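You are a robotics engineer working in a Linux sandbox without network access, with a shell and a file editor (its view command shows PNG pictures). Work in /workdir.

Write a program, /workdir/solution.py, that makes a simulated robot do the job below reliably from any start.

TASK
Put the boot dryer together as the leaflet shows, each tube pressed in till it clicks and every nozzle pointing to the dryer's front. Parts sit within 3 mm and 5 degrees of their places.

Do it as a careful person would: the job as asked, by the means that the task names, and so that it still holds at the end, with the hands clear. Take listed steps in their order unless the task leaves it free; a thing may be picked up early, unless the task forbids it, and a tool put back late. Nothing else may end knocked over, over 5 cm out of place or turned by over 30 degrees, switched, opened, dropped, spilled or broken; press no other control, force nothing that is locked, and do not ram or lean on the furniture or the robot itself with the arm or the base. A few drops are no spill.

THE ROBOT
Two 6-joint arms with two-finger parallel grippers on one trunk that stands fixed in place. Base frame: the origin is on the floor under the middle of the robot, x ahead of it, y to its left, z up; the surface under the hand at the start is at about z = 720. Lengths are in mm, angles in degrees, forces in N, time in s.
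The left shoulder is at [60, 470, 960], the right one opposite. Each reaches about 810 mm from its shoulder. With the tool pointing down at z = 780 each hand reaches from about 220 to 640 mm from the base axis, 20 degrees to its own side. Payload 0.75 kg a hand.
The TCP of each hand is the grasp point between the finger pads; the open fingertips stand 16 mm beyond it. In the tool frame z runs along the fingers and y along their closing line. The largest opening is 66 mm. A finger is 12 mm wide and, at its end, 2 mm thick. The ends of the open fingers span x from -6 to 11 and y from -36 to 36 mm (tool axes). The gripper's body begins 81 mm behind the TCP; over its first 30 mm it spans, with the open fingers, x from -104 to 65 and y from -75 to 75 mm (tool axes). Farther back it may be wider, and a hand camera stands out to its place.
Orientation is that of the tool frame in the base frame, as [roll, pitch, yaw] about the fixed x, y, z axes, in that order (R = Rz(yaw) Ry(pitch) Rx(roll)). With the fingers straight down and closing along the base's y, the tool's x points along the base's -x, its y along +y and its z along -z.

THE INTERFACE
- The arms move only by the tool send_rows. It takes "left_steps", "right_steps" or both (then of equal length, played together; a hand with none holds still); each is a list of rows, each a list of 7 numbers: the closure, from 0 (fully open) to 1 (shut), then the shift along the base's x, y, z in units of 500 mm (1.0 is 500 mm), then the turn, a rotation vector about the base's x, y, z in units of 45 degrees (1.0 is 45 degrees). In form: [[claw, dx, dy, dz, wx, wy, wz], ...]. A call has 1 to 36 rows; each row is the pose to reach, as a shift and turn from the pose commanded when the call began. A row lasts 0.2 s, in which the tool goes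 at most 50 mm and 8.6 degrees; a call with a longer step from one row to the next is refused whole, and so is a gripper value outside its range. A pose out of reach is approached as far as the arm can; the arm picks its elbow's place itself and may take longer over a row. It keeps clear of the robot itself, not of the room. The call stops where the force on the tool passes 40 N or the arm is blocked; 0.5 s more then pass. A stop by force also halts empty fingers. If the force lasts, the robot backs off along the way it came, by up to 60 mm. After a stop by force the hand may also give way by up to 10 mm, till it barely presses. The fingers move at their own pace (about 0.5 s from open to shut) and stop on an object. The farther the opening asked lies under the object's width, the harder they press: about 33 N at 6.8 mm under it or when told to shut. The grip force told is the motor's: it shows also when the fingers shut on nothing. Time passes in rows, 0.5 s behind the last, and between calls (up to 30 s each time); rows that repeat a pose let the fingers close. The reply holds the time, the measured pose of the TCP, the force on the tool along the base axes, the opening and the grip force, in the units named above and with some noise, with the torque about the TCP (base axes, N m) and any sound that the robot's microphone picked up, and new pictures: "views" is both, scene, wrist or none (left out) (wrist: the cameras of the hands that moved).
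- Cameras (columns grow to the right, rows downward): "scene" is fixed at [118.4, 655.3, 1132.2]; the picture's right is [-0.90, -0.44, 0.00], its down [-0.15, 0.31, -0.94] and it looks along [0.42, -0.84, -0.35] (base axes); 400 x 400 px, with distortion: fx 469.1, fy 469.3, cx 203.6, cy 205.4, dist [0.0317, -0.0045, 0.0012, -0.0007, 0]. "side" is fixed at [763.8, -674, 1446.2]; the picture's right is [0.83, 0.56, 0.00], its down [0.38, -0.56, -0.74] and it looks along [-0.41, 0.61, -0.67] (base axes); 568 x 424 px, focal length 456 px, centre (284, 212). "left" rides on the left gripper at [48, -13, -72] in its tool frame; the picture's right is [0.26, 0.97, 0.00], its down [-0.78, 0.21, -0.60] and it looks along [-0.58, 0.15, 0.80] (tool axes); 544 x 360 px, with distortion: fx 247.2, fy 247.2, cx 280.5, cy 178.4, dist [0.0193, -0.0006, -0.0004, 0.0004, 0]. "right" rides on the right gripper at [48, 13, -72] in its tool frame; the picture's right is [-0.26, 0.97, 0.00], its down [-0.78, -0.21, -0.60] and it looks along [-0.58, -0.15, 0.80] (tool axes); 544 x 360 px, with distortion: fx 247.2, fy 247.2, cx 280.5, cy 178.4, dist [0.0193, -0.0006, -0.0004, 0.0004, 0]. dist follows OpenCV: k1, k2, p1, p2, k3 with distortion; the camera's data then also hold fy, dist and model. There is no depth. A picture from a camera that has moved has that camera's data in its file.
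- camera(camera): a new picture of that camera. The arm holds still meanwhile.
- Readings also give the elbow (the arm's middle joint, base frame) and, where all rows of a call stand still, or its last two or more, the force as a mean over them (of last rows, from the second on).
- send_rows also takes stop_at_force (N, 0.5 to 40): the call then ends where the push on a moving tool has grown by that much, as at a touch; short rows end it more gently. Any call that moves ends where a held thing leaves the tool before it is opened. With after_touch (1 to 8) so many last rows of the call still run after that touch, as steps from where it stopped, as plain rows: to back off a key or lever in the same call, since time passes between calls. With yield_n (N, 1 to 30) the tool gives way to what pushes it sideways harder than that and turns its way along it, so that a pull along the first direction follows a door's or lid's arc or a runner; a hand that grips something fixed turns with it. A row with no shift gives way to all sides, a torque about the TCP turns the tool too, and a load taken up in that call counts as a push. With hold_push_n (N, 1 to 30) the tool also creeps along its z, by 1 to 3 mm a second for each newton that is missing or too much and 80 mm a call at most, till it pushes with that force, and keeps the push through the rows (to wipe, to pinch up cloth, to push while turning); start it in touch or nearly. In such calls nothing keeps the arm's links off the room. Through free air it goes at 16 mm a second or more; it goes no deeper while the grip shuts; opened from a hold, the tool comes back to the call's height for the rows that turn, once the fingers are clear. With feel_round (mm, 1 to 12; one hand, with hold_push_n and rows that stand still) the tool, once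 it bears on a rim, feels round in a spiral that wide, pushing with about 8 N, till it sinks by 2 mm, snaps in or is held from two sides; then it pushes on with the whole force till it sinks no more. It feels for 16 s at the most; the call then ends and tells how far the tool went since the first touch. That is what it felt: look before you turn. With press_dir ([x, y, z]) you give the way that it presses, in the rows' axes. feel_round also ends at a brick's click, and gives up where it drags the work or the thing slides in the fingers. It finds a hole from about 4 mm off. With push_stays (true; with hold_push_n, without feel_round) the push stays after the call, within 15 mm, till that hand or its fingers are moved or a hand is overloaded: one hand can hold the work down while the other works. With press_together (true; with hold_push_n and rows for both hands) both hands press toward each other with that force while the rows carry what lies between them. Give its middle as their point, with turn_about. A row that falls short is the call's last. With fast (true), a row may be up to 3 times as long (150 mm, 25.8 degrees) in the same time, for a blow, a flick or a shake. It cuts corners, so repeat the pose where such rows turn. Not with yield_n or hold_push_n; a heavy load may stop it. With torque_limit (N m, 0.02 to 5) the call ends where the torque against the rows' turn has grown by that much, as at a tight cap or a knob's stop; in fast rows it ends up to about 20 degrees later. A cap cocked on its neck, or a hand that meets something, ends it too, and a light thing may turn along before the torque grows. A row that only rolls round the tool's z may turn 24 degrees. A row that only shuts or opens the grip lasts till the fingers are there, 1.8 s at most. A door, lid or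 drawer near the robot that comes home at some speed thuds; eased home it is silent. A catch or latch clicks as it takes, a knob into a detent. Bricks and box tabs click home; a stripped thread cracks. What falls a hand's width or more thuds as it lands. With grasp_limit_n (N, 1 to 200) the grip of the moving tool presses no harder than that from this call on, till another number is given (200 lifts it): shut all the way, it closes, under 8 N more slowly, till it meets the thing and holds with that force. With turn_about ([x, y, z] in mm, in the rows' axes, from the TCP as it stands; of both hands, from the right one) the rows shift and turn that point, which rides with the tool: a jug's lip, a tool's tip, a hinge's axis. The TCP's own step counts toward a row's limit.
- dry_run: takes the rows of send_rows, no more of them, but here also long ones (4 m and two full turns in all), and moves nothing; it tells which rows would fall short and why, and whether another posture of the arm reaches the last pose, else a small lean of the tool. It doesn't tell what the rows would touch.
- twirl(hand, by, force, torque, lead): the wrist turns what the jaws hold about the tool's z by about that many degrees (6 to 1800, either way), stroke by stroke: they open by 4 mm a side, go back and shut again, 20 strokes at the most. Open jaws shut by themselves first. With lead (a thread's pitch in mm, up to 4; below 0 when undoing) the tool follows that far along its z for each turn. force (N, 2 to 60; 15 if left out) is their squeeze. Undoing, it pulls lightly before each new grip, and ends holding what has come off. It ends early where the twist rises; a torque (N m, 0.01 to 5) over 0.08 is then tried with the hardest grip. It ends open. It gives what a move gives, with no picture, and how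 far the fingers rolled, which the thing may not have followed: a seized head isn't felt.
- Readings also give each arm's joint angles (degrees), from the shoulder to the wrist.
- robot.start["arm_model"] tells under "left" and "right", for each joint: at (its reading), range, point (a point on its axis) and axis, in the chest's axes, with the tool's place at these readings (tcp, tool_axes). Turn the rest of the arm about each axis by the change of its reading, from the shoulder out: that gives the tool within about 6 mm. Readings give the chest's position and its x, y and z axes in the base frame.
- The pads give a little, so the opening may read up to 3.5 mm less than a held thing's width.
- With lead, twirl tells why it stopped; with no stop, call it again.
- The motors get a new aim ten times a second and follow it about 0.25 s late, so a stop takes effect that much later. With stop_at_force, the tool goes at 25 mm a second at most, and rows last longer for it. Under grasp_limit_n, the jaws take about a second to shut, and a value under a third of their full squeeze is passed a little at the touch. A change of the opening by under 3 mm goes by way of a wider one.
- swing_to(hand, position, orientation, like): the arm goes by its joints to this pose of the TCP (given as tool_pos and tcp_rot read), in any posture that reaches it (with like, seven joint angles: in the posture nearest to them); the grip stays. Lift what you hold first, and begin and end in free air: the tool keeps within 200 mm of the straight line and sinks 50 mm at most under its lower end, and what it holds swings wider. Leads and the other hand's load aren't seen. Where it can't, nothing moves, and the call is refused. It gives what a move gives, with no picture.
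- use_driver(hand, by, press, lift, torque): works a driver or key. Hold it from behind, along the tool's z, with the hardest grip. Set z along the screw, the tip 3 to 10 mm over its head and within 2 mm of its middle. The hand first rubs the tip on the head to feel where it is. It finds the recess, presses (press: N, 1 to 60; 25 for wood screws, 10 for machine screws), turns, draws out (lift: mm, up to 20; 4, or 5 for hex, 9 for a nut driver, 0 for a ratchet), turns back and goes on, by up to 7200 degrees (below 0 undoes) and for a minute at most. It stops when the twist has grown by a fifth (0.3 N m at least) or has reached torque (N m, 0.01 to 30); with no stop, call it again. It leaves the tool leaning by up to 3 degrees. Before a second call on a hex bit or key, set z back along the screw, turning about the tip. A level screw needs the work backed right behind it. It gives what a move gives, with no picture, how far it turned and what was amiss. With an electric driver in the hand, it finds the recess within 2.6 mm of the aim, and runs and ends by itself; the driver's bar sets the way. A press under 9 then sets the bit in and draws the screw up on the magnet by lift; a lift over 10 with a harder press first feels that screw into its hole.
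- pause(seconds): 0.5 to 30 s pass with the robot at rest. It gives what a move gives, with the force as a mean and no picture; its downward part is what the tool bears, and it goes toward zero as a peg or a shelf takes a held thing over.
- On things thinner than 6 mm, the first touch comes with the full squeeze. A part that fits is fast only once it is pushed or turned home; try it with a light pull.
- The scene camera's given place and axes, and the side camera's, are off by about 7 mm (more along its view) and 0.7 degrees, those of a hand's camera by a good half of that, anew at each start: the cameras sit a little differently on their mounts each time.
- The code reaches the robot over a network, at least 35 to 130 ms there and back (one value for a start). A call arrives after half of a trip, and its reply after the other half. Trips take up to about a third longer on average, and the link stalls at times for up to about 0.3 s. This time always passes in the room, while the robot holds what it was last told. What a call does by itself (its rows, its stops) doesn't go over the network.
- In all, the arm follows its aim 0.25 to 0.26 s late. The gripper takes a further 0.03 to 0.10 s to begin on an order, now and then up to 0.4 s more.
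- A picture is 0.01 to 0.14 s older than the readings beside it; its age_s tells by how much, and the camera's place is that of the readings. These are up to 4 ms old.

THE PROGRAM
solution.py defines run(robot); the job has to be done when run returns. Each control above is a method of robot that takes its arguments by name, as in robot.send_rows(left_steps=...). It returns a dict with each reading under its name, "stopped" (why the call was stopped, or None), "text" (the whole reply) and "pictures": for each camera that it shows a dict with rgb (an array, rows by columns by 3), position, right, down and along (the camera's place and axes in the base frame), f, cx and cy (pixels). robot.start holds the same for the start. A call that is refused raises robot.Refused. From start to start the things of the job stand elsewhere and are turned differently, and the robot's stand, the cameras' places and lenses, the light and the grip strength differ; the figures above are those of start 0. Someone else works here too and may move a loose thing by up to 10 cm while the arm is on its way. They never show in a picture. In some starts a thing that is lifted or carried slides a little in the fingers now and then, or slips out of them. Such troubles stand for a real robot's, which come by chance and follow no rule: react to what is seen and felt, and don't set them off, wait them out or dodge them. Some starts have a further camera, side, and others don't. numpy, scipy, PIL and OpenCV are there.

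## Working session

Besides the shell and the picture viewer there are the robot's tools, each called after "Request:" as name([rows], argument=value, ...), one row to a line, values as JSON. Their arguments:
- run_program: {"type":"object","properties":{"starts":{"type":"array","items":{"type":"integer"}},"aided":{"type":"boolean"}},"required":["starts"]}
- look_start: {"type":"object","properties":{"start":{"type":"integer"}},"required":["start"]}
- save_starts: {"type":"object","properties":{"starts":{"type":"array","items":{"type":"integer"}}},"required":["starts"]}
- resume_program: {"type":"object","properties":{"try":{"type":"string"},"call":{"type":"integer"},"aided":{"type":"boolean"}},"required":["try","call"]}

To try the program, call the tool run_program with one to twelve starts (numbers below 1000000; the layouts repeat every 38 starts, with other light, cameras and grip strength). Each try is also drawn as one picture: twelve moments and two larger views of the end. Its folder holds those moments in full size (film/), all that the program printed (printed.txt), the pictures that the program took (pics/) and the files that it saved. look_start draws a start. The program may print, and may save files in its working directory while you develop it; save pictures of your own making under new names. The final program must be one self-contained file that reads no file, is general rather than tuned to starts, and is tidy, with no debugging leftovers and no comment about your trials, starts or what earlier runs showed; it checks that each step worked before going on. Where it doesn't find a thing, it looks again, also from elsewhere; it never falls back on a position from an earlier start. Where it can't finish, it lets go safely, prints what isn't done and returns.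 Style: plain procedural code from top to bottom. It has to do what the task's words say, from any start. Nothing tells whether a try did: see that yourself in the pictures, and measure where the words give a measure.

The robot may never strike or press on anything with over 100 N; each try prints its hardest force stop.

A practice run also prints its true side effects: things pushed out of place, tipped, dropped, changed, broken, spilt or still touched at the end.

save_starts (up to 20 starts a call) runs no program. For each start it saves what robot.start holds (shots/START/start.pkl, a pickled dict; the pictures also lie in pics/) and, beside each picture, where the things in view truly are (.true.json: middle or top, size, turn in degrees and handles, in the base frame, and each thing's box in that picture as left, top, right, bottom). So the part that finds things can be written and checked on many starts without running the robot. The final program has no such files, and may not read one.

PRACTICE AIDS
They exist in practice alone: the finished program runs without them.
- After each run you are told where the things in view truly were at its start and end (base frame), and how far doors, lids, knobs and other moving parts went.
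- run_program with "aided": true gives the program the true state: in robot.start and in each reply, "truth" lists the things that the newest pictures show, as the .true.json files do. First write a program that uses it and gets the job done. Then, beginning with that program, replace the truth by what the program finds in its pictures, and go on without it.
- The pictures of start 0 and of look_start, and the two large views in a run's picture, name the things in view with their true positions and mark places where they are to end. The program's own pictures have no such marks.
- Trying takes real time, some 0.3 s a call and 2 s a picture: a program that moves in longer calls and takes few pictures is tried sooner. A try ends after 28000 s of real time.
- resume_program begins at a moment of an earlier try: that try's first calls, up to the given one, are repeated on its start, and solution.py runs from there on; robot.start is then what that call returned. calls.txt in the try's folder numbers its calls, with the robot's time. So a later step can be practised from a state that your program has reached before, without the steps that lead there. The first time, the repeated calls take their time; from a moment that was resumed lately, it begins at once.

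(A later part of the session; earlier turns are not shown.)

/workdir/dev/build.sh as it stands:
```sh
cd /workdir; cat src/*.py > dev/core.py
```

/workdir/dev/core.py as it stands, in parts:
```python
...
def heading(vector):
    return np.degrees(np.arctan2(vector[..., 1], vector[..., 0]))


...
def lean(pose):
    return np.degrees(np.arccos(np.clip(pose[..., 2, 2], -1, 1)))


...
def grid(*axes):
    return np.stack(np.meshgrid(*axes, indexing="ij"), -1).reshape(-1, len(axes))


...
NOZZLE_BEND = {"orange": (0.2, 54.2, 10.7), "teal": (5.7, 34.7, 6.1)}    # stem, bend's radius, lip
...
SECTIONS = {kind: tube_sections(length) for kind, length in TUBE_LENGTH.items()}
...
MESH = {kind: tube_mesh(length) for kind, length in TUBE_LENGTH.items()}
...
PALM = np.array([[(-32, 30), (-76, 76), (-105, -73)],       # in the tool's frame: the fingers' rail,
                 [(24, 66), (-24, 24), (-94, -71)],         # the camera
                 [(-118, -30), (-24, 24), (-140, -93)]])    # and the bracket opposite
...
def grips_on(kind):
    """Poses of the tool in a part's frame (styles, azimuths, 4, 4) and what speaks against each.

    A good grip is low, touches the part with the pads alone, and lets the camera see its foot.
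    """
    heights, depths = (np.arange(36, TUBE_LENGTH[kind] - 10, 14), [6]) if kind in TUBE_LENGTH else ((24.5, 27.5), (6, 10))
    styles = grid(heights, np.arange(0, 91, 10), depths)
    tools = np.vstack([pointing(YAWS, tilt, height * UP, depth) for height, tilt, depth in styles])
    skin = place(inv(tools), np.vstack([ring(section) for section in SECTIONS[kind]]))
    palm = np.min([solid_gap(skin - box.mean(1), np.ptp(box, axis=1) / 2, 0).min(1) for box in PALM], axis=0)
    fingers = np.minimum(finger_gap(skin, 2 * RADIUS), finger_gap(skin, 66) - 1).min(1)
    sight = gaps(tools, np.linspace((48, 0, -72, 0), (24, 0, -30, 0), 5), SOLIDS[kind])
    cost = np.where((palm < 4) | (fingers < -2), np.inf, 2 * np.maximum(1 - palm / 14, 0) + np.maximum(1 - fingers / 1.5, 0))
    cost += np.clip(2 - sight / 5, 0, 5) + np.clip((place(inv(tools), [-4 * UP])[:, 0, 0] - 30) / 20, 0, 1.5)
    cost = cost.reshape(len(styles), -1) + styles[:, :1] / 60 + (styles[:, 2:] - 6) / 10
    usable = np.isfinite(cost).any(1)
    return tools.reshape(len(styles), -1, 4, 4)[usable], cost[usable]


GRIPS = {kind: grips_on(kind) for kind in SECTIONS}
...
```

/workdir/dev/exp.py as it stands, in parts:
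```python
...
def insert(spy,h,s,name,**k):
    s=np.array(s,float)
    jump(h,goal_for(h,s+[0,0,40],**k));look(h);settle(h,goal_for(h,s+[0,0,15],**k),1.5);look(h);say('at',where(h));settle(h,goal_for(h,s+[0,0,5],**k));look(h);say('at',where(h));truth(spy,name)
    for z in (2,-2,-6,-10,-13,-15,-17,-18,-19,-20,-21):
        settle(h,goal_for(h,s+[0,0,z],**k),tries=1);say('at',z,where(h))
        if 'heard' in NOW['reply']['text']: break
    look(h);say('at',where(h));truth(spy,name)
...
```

View /workdir/v/o.jpg

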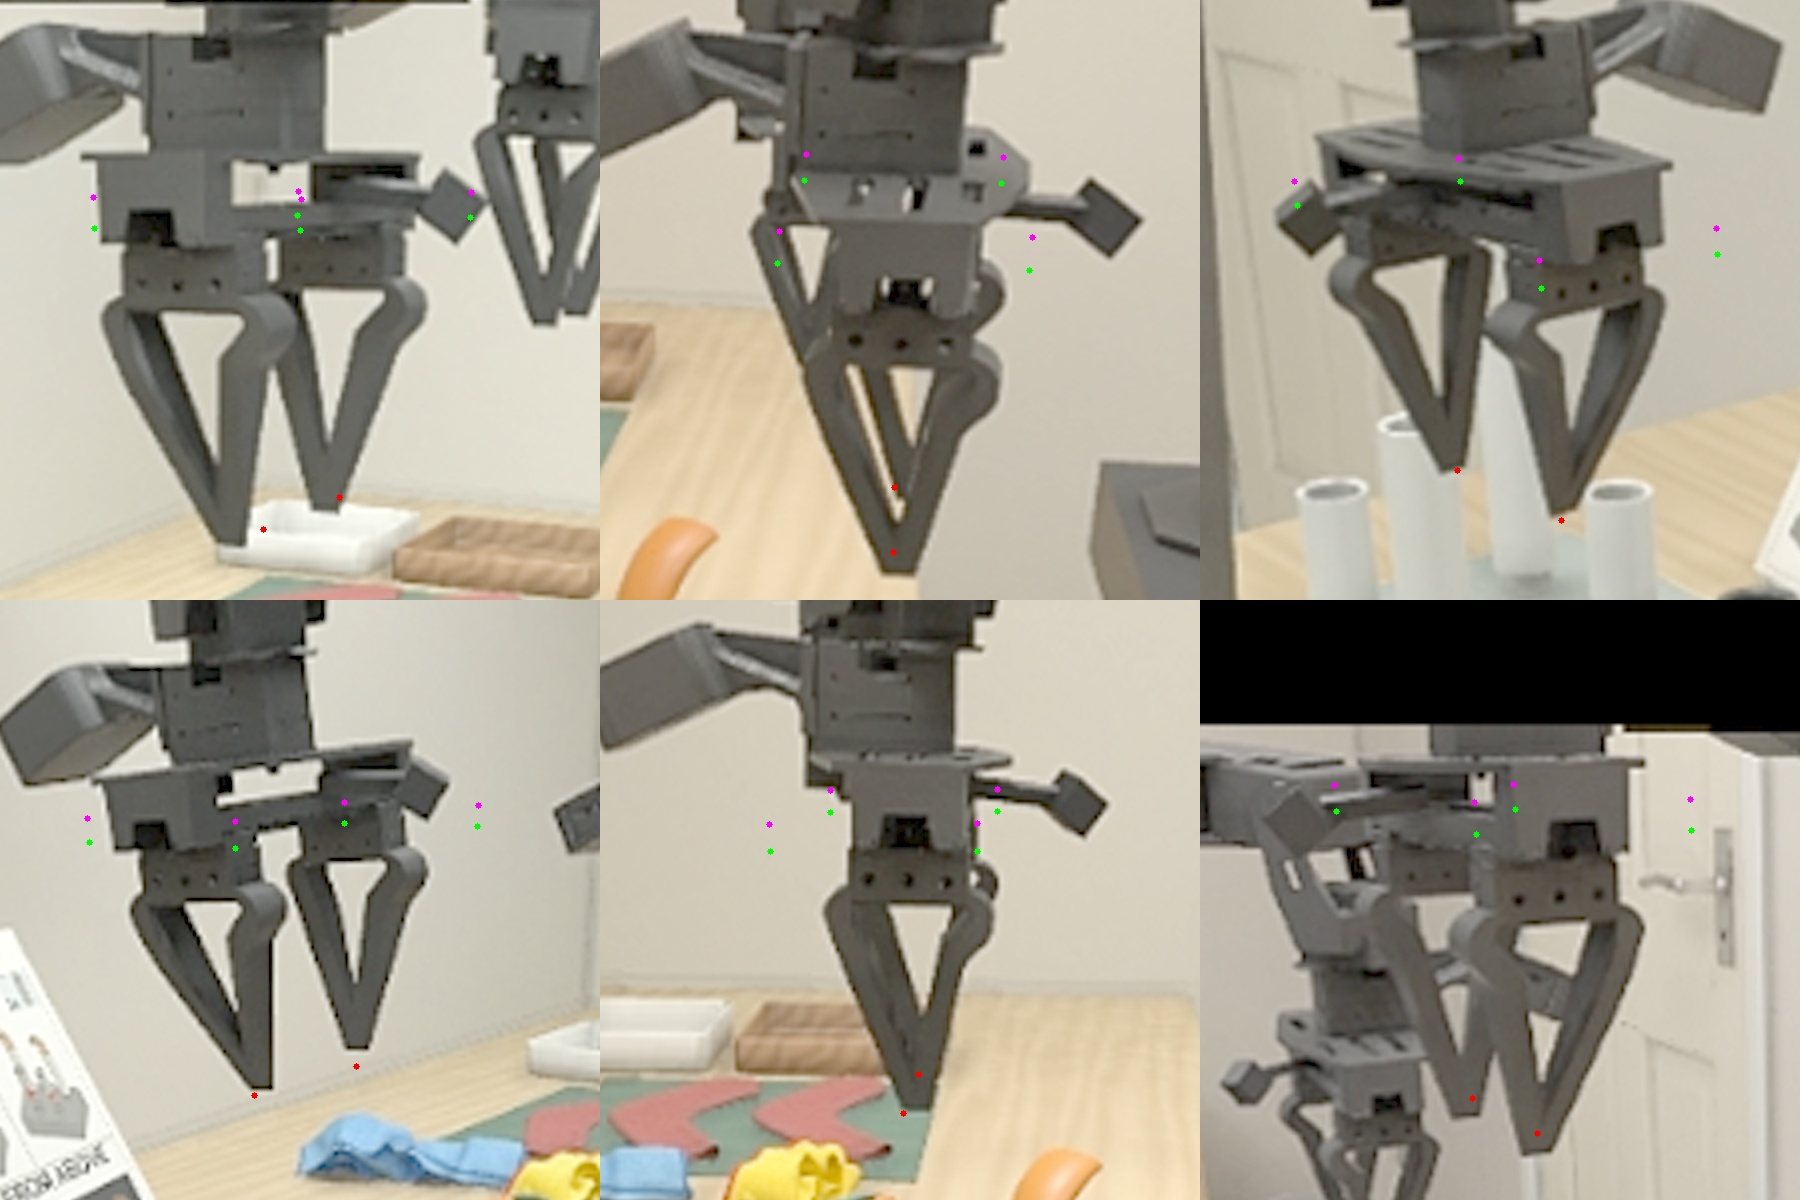

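```bash
cd /workdir; python - <<'EOF'
s=open('src/d_room.py').read()
old=s[s.index('PALM = '):s.index('ROBOT = ')]
new='''PALM = np.array([[(-32, 30), (-76, 76), (-105, -80)],       # in the tool's frame: the fingers' rail,
                 [(-22, 22), (45, 74), (-74, -73)], [(-22, 22), (-74, -45), (-74, -73)],        # its two ends,
                 [(42, 66), (-24, 24), (-94, -71)],         # the camera
                 [(-118, -30), (-24, 24), (-140, -93)]])    # and the bracket opposite
PALM_BALLS = np.vstack([grid(*[np.linspace(a, b, (b - a + 63) // 32 - (b - a < 2)) for a, b in box], [0]) for box in PALM])
'''
open('src/d_room.py','w').write(s.replace(old,new))
s=open('src/g_plan.py').read()
s=s.replace("((24.5, 27.5), (6, 10))","((24.5, 28), (6, 10))")
open('src/g_plan.py','w').write(s)
EOF
sh dev/build.sh;  python - <<'EOF'
import sys;sys.path.insert(0,'dev')
from core import *
np.set_printoptions(suppress=True,precision=1,linewidth=220)
print(len(PALM_BALLS))
for k in ('orange',):
    T,c=GRIPS[k];print(k)
    for t,r in list(zip(T,c))[4:14]+list(zip(T,c))[22:34]: print(f"{inv(t[0])[2,3]:3.0f} {180-lean(t[0]):3.0f}",r[:19])
EOF
(python tools/plan_test.py 36 22 24 5 17 2 3 11 14 > v/p1.txt &  python tools/plan_test.py 16 0 7 4 1 23 6 29 18 > v/p2.txt; wait); cat v/p1.txt v/p2.txt | awk '/^\(/{printf "\n%s: ", $0} /^    /{printf "%s %s%s/t%s; ", substr($1,1,1), $2,$3, substr($0,26,3)}'
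```

```text
96
orange
 29  20 [inf inf inf inf inf inf inf inf inf inf inf inf inf inf inf inf 1.2 0.5 0.4]
 33  20 [2.7 inf inf inf inf inf inf inf inf inf inf inf inf inf inf 2.9 1.8 0.8 0.8]
 27  30 [inf inf inf inf inf inf inf inf inf inf inf inf inf inf 2.  1.4 0.4 0.4 0.4]
 31  30 [2.1 inf inf inf inf inf inf inf inf inf inf inf inf inf 2.6 1.5 1.1 0.8 0.8]
 25  40 [inf inf inf inf inf inf inf inf inf inf inf 2.7 1.4 1.2 0.6 0.4 0.4 0.4 0.4]
 29  40 [2.  inf inf inf inf inf inf inf inf inf inf 2.7 2.  1.6 1.  0.9 0.8 0.8 0.8]
 22  50 [inf inf inf inf inf inf inf inf 1.7 1.  0.4 0.4 0.4 0.4 0.4 0.4 0.4 0.4 0.4]
 26  50 [1.7 inf inf inf inf inf inf inf 2.1 0.9 0.8 0.8 0.8 0.8 0.8 0.8 0.8 0.8 0.8]
 18  60 [1.1 1.5 2.  2.1 1.7 0.6 0.4 0.4 0.4 0.4 0.4 0.4 0.4 0.4 0.4 0.4 0.4 0.4 0.4]
 22  60 [0.9 1.3 1.9 1.9 1.6 0.8 0.8 0.8 0.8 0.8 0.8 0.8 0.8 0.8 0.8 0.8 0.8 0.8 0.8]
 34  10 [4.9 6.9 inf inf inf inf inf inf inf inf inf inf inf inf inf inf 2.6 1.2 0.5]
 38  10 [5.5 7.6 inf inf inf inf inf inf inf inf inf inf inf inf inf inf 3.2 1.6 0.9]
 32  20 [2.7 inf inf inf inf inf inf inf inf inf inf inf inf inf inf inf 1.5 0.7 0.5]
 36  20 [2.9 inf inf inf inf inf inf inf inf inf inf inf inf inf inf 3.2 2.  1.  0.9]
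 30  30 [1.8 inf inf inf inf inf inf inf inf inf inf inf inf inf 2.3 1.9 0.7 0.5 0.5]
 34  30 [1.7 inf inf inf inf inf inf inf inf inf inf inf inf inf 2.8 1.8 1.3 0.9 0.9]
 27  40 [1.9 inf inf inf inf inf inf inf inf inf inf inf 1.9 1.9 0.9 0.9 0.5 0.5 0.5]
 31  40 [1.7 inf inf inf inf inf inf inf inf inf inf inf 2.2 1.9 1.4 1.2 0.9 0.9 0.9]
 24  50 [1.6 inf inf inf inf inf inf inf inf 1.7 1.4 0.8 0.5 0.5 0.6 0.5 0.5 0.5 0.5]
 28  50 [1.4 inf inf inf inf inf inf inf 2.9 2.  1.2 1.3 0.9 1.1 0.9 0.9 0.9 0.9 0.9]
 20  60 [0.9 2.4 3.3 inf inf 1.7 0.5 0.5 0.5 0.5 0.5 0.5 0.5 0.5 0.5 0.5 0.5 0.5 0.5]
 24  60 [0.9 2.2 3.3 inf inf 2.1 0.9 0.9 0.9 0.9 0.9 0.9 0.9 0.9 0.9 0.9 0.9 0.9 0.9]

(370, -130) 36: l 1.8r/t 20; l 1.0l/t 60; o 6.3r/t 30; o 4.0r/t  0; s 1.1l/t 50; s 0.9l/t 50; t 2.0r/t 40; t 7.6r/t 20; t 0.9r/t 40; 
(370, -80) 22: l 2.3r/t 40; l 1.0l/t 60; o 7.5r/t 30; o 5.1r/t  0; s 0.9l/t 50; s 1.0l/t 50; t 1.6r/t 40; t 7.1r/t 20; t 0.8r/t 40; 
(370, -30) 24: l 1.1l/t 60; l 1.8l/t 20; o 7.6r/t 10; o 0.4r/t 50; o 4.3r/t 30; s 0.9l/t 50; s 1.5l/t 50; t 1.4r/t 40; t 7.1r/t 30; t 0.8r/t 40; 
(370, 20) 5: l 1.1l/t 60; l 1.8l/t 20; o 8.4r/t 30; o 0.4l/t 70; o 7.5r/t 60; s 0.9l/t 50; s 2.1l/t 20; t 1.6r/t 40; t 7.0r/t 30; t 0.8r/t 40; 
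(370, 70) 17: l 1.2l/t 60; l 1.8l/t 20; o 6.4r/t 60; o 6.0r/t 20; s 0.9l/t 50; s 2.6l/t 20; t 6.9r/t 40; t 0.4l/t 50; t 6.9r/t 40; t 0.9r/t 40; 
(420, -80) 2: l 2.0r/t 50; l 1.0l/t 60; o 5.9r/t 40; o 4.8r/t  0; s 0.8l/t 50; s 0.9l/t 50; t 1.4r/t 40; t 2.0r/t 40; 
(420, -30) 3: l 1.6l/t 60; l 1.6l/t 50; o 5.9r/t 60; o 4.8r/t 20; s 0.9l/t 50; s 0.9l/t 50; t 1.2r/t 40; t 1.5r/t 40; 
(420, 20) 11: l 1.1l/t 60; l 1.6l/t 50; o 5.4r/t 60; o 4.8r/t 20; s 0.9l/t 50; s 1.2l/t 50; t 1.3r/t 50; t 1.5r/t 40; 
(420, 70) 14: l 1.1l/t 60; l 1.6l/t 50; o 4.2r/t 60; o 10.6r/t 20; o 0.5r/t 80; s 0.9l/t 50; s 1.5l/t 50; t 6.6r/t 40; t 0.4l/t 50; t 1.5r/t 40; 
(470, -130) 16: l 1.6r/t 60; l 1.1l/t 60; o 2.8r/t 40; o 4.1r/t 20; s 4.1l/t 80; s 0.9l/t 50; t 1.4r/t 40; t 2.1r/t 40; 
(470, -80) 0: l 3.2r/t 70; l 1.2l/t 60; o 3.8r/t 60; o 4.1r/t 20; s 1.2l/t 60; s 0.9l/t 50; t 1.3r/t 40; t 1.5r/t 40; 
(470, -30) 7: l 3.3l/t 80; l 1.3l/t 60; o 3.9r/t 60; o 4.3r/t 20; s 0.8l/t 50; s 0.9l/t 50; t 1.1r/t 40; t 1.5r/t 40; 
(470, 20) 4: l 1.2l/t 60; l 1.6l/t 50; o 3.4r/t 60; o 10.3r/t 20; o 1.4r/t 60; s 0.8l/t 50; s 0.8l/t 50; t 1.5r/t 60; t 1.5r/t 40; 
(470, 70) 1: l 1.1l/t 60; l 1.6l/t 50; o 4.4r/t 60; o 10.0r/t 20; o 1.3r/t 60; s 0.8l/t 50; s 0.8l/t 50; t 2.6r/t 60; t 1.6r/t 40; 
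(520, -80) 23: l 4.1r/t 70; l 1.3l/t 60; o 2.6r/t 60; o 4.3r/t 20; s 3.0l/t 60; s 0.9l/t 50; t 1.1r/t 40; t 1.5r/t 40; 
(520, -30) 6: l 5.4l/t 80; l 1.1l/t 60; o 2.4r/t 60; o 9.8r/t 20; o 1.1r/t 60; s 0.9l/t 50; s 0.9l/t 50; t 1.2r/t 50; t 1.5r/t 40; 
(520, 20) 29: l 2.9l/t 60; l 1.3l/t 60; o 3.5r/t 60; o 9.8r/t 20; o 1.1r/t 60; s 0.8l/t 50; s 0.8l/t 50; t 2.3r/t 60; t 1.5r/t 40; 
(520, 70) 18: l 1.5l/t 60; l 1.6l/t 50; o 6.6r/t 60; o 0.4l/t 70; o 10.3r/t 20; o 1.6r/t 60; s 0.8l/t 50; s 0.8l/t 50; t 2.5r/t 60; t 2.1r/t 50; 
```

```bash
cd /workdir; python - <<'EOF'
import sys;sys.path.insert(0,'dev')
from core import *
np.set_printoptions(suppress=True,precision=1,linewidth=220)
n=20000;i=np.arange(n)+.5;z=1-2*i/n;a=i*2.39996;D=np.c_[np.sqrt(1-z*z)*np.cos(a),np.sqrt(1-z*z)*np.sin(a),z]
for k in ('orange','teal','long','short'):
    P=MESH[k]['points'];c=SECTIONS[k][:,0];w=np.gradient(np.r_[0,np.cumsum(norm(np.diff(c,axis=0),axis=1))])*norm(SECTIONS[k][:,1],axis=1);com=w@c/w.sum()
    h=((P-com)@D.T).max(0);print(k,com)
    for j in np.argsort(h):
        nb=D@D[j]>np.cos(np.radians(12))
        if h[j]<=h[nb].min() and D[j,1]>-.05 and (k in NOZZLE_BEND or D[j,0]>.95): print('  down',np.round(D[j],2),round(h[j],1),'tilt',round(np.degrees(np.arccos(-D[j,2]))),'head',round(heading(D[j])))
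EOF
grep -h "look" runs/010_start15/dbg.txt | cut -c1-220 | head -40; grep -h -A1 "^at" runs/010_start15/dbg.txt | cut -c1-200 | head -40
```

```text
orange [-10.3   0.   44. ]
  down [0.1 1.  0. ] 19.0 tilt 90 head 87
  down [-0.9  0.1 -0.4] 23.1 tilt 64 head 175
teal [-4.9  0.  35.2]
  down [ 0.1  1.  -0. ] 18.9 tilt 90 head 85
  down [-1.  -0.  -0.3] 19.5 tilt 73 head -179
  down [ 0.  0. -1.] 35.4 tilt 1 head 43
long [ 0.   0.  80.9]
  down [ 1.   0.3 -0. ] 18.6 tilt 90 head 17
short [ 0.   0.  48.3]
  down [ 1.   0.3 -0. ] 18.6 tilt 90 head 17
  #0 look l dtool [-0.4 -3.3  0.6  0.  -1.8 -3.1] bo:0.84/47 ba:0.75/161 lo:0.82/138 lo:0.61/114 sh:0.67/84 sh:0.67/84 cpu 2
  #0 look r dtool [ 2.6 -5.7  0.6 -0.7  1.3  2.5] bo:0.83/285 ba:0.82/224 lo:0.67/26 or:0.81/66 or:0.80/41 te:0.62/9 te:0.69/56 cpu 3
  #2 look r dtool [ 0.5  0.5 -1.4 -0.1  0.1  0.1] bo:0.76/218 ba:0.74/72 or:0.65/18 or:0.79/74 te:0.61/65 te:0.70/71 cpu 4
  #4 look l dtool [ 0.9  0.  -0.7  0.3  0.1  0.2] bo:0.88/93 ba:0.92/9 lo:0.84/26 lo:0.79/115 sh:0.72/85 sh:0.81/99 cpu 4
  #6 look r dtool [ 0.8  0.6 -0.1  0.1 -0.5 -0.1] bo:0.80/363 ba:0.68/221 lo:0.83/44 lo:0.82/36 sh:0.41/27 sh:0.90/8 or:0.68/60 or:0.69/164 te:0.83/93 te:0.81/89 cpu 5
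  #8 look r dtool [-0.3  0.3  0.  -0.1  0.   0. ] bo:0.81/187 ba:0.73/228 lo:0.67/50 lo:0.84/41 sh:0.62/34 sh:0.73/20 or:0.63/162 te:0.79/30 te:0.84/79 cpu 6
  #10 look l dtool [-0.9  2.  -0.1 -0.1 -0.7  0.5] bo:0.66/122 ba:0.67/367 lo:0.79/169 lo:0.57/32 sh:0.58/50 or:0.59/44 te:0.36/22 te:0.00/2 cpu 6
  #12 look l dtool [-0.1  0.2  0.2  0.  -0.1  0. ] bo:0.85/23 ba:0.68/120 lo:0.71/163 lo:0.69/131 sh:0.64/52 cpu 7
```

```bash
cd /workdir; ls src dev; wc -l src/*.py; grep -n "^def \|^[A-Z_]* = " src/d_room.py src/e_motion.py src/g_plan.py | cut -c1-140; grep -h -B1 "^at" runs/009_start9/dbg.txt | cut -c1-200 | head -70
```

```text
dev:
F.json
G.json
__pycache__
build.sh
core.py
exp.py
fing.py
fr.py
fr2.py
geo.py
geo2.py
geo3.py
harness.py
kerr.py
kin.py
vis.py
vs.pkl

src:
a_geometry.py
b_arms.py
c_vision.py
d_room.py
e_motion.py
g_plan.py
  214 src/a_geometry.py
  102 src/b_arms.py
  287 src/c_vision.py
   81 src/d_room.py
  122 src/e_motion.py
  128 src/g_plan.py
  934 total
src/d_room.py:7:def post(low, high, radius, middle=(0, 0), half=(0, 0)):
src/d_room.py:12:def horn_solid(one, other):
src/d_room.py:18:SOLIDS = {kind: [post(0, length, RADIUS)] for kind, length in TUBE_LENGTH.items()}
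src/d_room.py:26:LEAFLET = frame(about_y(36), (128, 0, 0)) @ frame(at=(50, 0, 160)), np.array([50, 330, 162]), 0
src/d_room.py:27:PALM = np.array([[(-32, 30), (-76, 76), (-105, -80)],       # in the tool's frame: the fingers' rail,
src/d_room.py:31:PALM_BALLS = np.vstack([grid(*[np.linspace(a, b, (b - a + 63) // 32 - (b - a < 2)) for a, b in box], [0]) for box in PALM])
src/d_room.py:32:ROBOT = [post(773, 833, 0, half=(175, 615))] + [post(833, 1000, 95, shoulder(hand)[:2]) for hand in SIDE]
src/d_room.py:35:def solids_of(thing):
src/d_room.py:39:def room_solids(without=None):
src/d_room.py:45:def solid_gap(points, half, radius):
src/d_room.py:52:def gaps(poses, balls, solids, enough=40.0):
src/d_room.py:64:def finger_balls(opening):
src/d_room.py:70:def part_balls(kind, pose=np.eye(4), above=0):
src/d_room.py:75:def clearance(hand, q, solids, opening=66, load=None):
src/e_motion.py:4:PARKED = np.array([0.0, -35, 110, 0, 90, 0])
src/e_motion.py:5:LIFTS = np.array([(0, -up, fold * up, 0, 0, 0) for up in (0, 6, 12, 20, 30, 45) for fold in (0, 0.5, 1) if up or not fold]
src/e_motion.py:6:HIGH = 230          # a hand at this height passes over all loose parts, wherever they stand
src/e_motion.py:9:def send(hand, rows, **options):
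src/e_motion.py:16:def set_claw(hand, claw):
src/e_motion.py:21:def shortened(rows):
src/e_motion.py:30:def follow(hand, corners, pace=1.0):
src/e_motion.py:58:def go_straight(hand, goal, pace=1.0):
src/e_motion.py:69:def settle(hand, goal, within=0.8, pace=1.0):
src/e_motion.py:80:def way_cost(hand, a, b, solids, least):
src/e_motion.py:87:def clear_way(hand, end):
src/e_motion.py:106:def park(hand):
src/e_motion.py:113:def travel(hand, goal):
src/g_plan.py:4:YAWS = np.arange(0, 360, 10)
src/g_plan.py:6:REGRIP = 5                          # the cost of setting a part down and taking it anew
src/g_plan.py:9:def pointing(azimuth, tilt, at, depth=6):
src/g_plan.py:14:def finger_gap(points, opening):
src/g_plan.py:22:def grips_on(kind):
src/g_plan.py:41:GRIPS = {kind: grips_on(kind) for kind in SECTIONS}
src/g_plan.py:44:def pose_costs(hand, tools, solids, opening=66, load=None):
src/g_plan.py:55:def work_costs(hand, tools, solids):
src/g_plan.py:65:def grip_costs(kind, pose, solids):
src/g_plan.py:69:def seat_pose(seat):
src/g_plan.py:74:def socket_seat(at):
src/g_plan.py:78:def tube_seat(tube):
src/g_plan.py:82:def spare_seats(kind):
src/g_plan.py:90:def turned_poses(seat):
src/g_plan.py:94:def finishing_costs(part, seats):
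src/g_plan.py:109:def plan_move(part, goal):
src/g_plan.py:123:def choose_seat(hand, plan):
```

```bash
cd /workdir; for r in runs/008* runs/009* runs/010*; do echo $r; ls $r | head -5; done; grep -h "snap" -B14 -A12 runs/00[89]*/dbg.txt runs/010*/dbg.txt 2>/dev/null | cut -c1-190 | head -70
```

```text
runs/008_start4
calls.txt
dbg.txt
film
film.png
ov_000.jpg
runs/009_start9
calls.txt
dbg.txt
env.pkl
film
film.png
runs/010_start15
calls.txt
dbg.txt
env.pkl
film
film.png
  #33 send_ l 46.4 2 [516.0, -44.3, 907.5] F [0.4, -0.6, -2.1] w 36.3 20.2 q [48. 47. 57.  3. 34.  0.]  
at 2 [ 42.3 -74.1  77.9   0.1   0.    9.4]
  #34 send_ l 47.4 2 [516.5, -45.4, 907.2] F [1.6, -2.6, 3.9] w 36.3 20.1 q [48. 47. 57.  3. 32.  1.]  
at -2 [ 43.5 -76.2  77.7  -0.4  -0.5   9.3]
  #35 send_ l 48.4 2 [515.3, -43.1, 895.6] F [-7.4, 8.3, 1.2] w 36.3 19.8 q [48. 47. 58.  3. 32.  1.]  
at -6 [ 40.9 -73.   66.    0.2   0.4   9.8]
  #36 send_ l 49.4 2 [515.3, -44.0, 892.6] F [-10.1, 11.3, 1.7] w 36.3 19.9 q [48. 48. 58.  4. 32.  0.]  
at -10 [ 41.2 -73.7  62.9   0.3   0.1   9.2]
  #37 send_ l 50.4 2 [516.4, -45.0, 891.7] F [-4.9, 6.4, 2.4] w 36.3 19.7 q [48. 48. 58.  4. 31.  0.]  
at -13 [ 42.9 -75.3  62.1   0.   -0.2   9.2]
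  #38 send_ l 51.4 2 [516.4, -45.0, 891.6] F [-2.4, 3.3, 3.1] w 36.3 19.7 q [48. 48. 58.  4. 31.  0.]  
at -15 [ 42.8 -75.4  62.   -0.1  -0.2   9.1]
  #39 send_ l 52.4 2 [517.3, -45.7, 891.2] F [5.6, -4.5, 5.6] w 36.3 20.0 q [48. 48. 58.  4. 30.  0.]  
at -17 [ 44.  -77.3  61.7  -0.8  -0.4   9.5]
  #40 send_ l 53.3 2 [517.4, -45.0, 890.5] F [-4.6, 6.7, 3.1] w 36.1 19.5 q [48. 48. 58.  3. 30.  1.]  ['heard: snap']
at -18 [ 43.9 -76.1  61.   -0.4  -0.3   9.7]
  #41 look l dtool [-0.3  0.  -0.2  0.   0.   0. ] bo:0.83/87 ba:0.74/5 lo*:0.70/117 or:0.71/106 te:0.65/43 cpu 11
at [ 43.6 -76.   61.   -0.3  -0.1   9.8]
    truth long dryer tube [ 55.  320.   77.5] -90.0 0 [731.0, 888.0]
    truth long dryer tube [ 42.  -75.  137.5] -81.0 0 [790.0, 947.0]
  #42 send_ l 54.8 2 [515.7, -45.6, 890.6] F [3.1, -3.3, -3.2] w 36.1 19.9 q [48. 48. 58.  3. 31.  1.]  
pull [ 41.5 -75.8  61.    0.2   0.2   9.4]
  #43 send_ l 55.8 2 [515.4, -45.7, 890.7] F [-1.2, 0.5, -6.4] w 36.1 20.0 q [48. 48. 58.  3. 31.  1.]  
pull [ 41.2 -75.6  61.1   0.3   0.2   9.4]
  #44 send_ l 56.8 2 [515.0, -45.9, 890.8] F [1.8, -2.5, -7.1] w 36.1 20.2 q [48. 48. 58.  3. 31.  0.]  
pull [ 40.6 -75.7  61.1   0.4   0.3   9.3]
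  #45 send_ l 57.8 2 [513.2, -46.5, 891.2] F [-1.1, 1.8, -7.5] w 36.1 20.3 q [48. 48. 58.  3. 32.  0.]  
```

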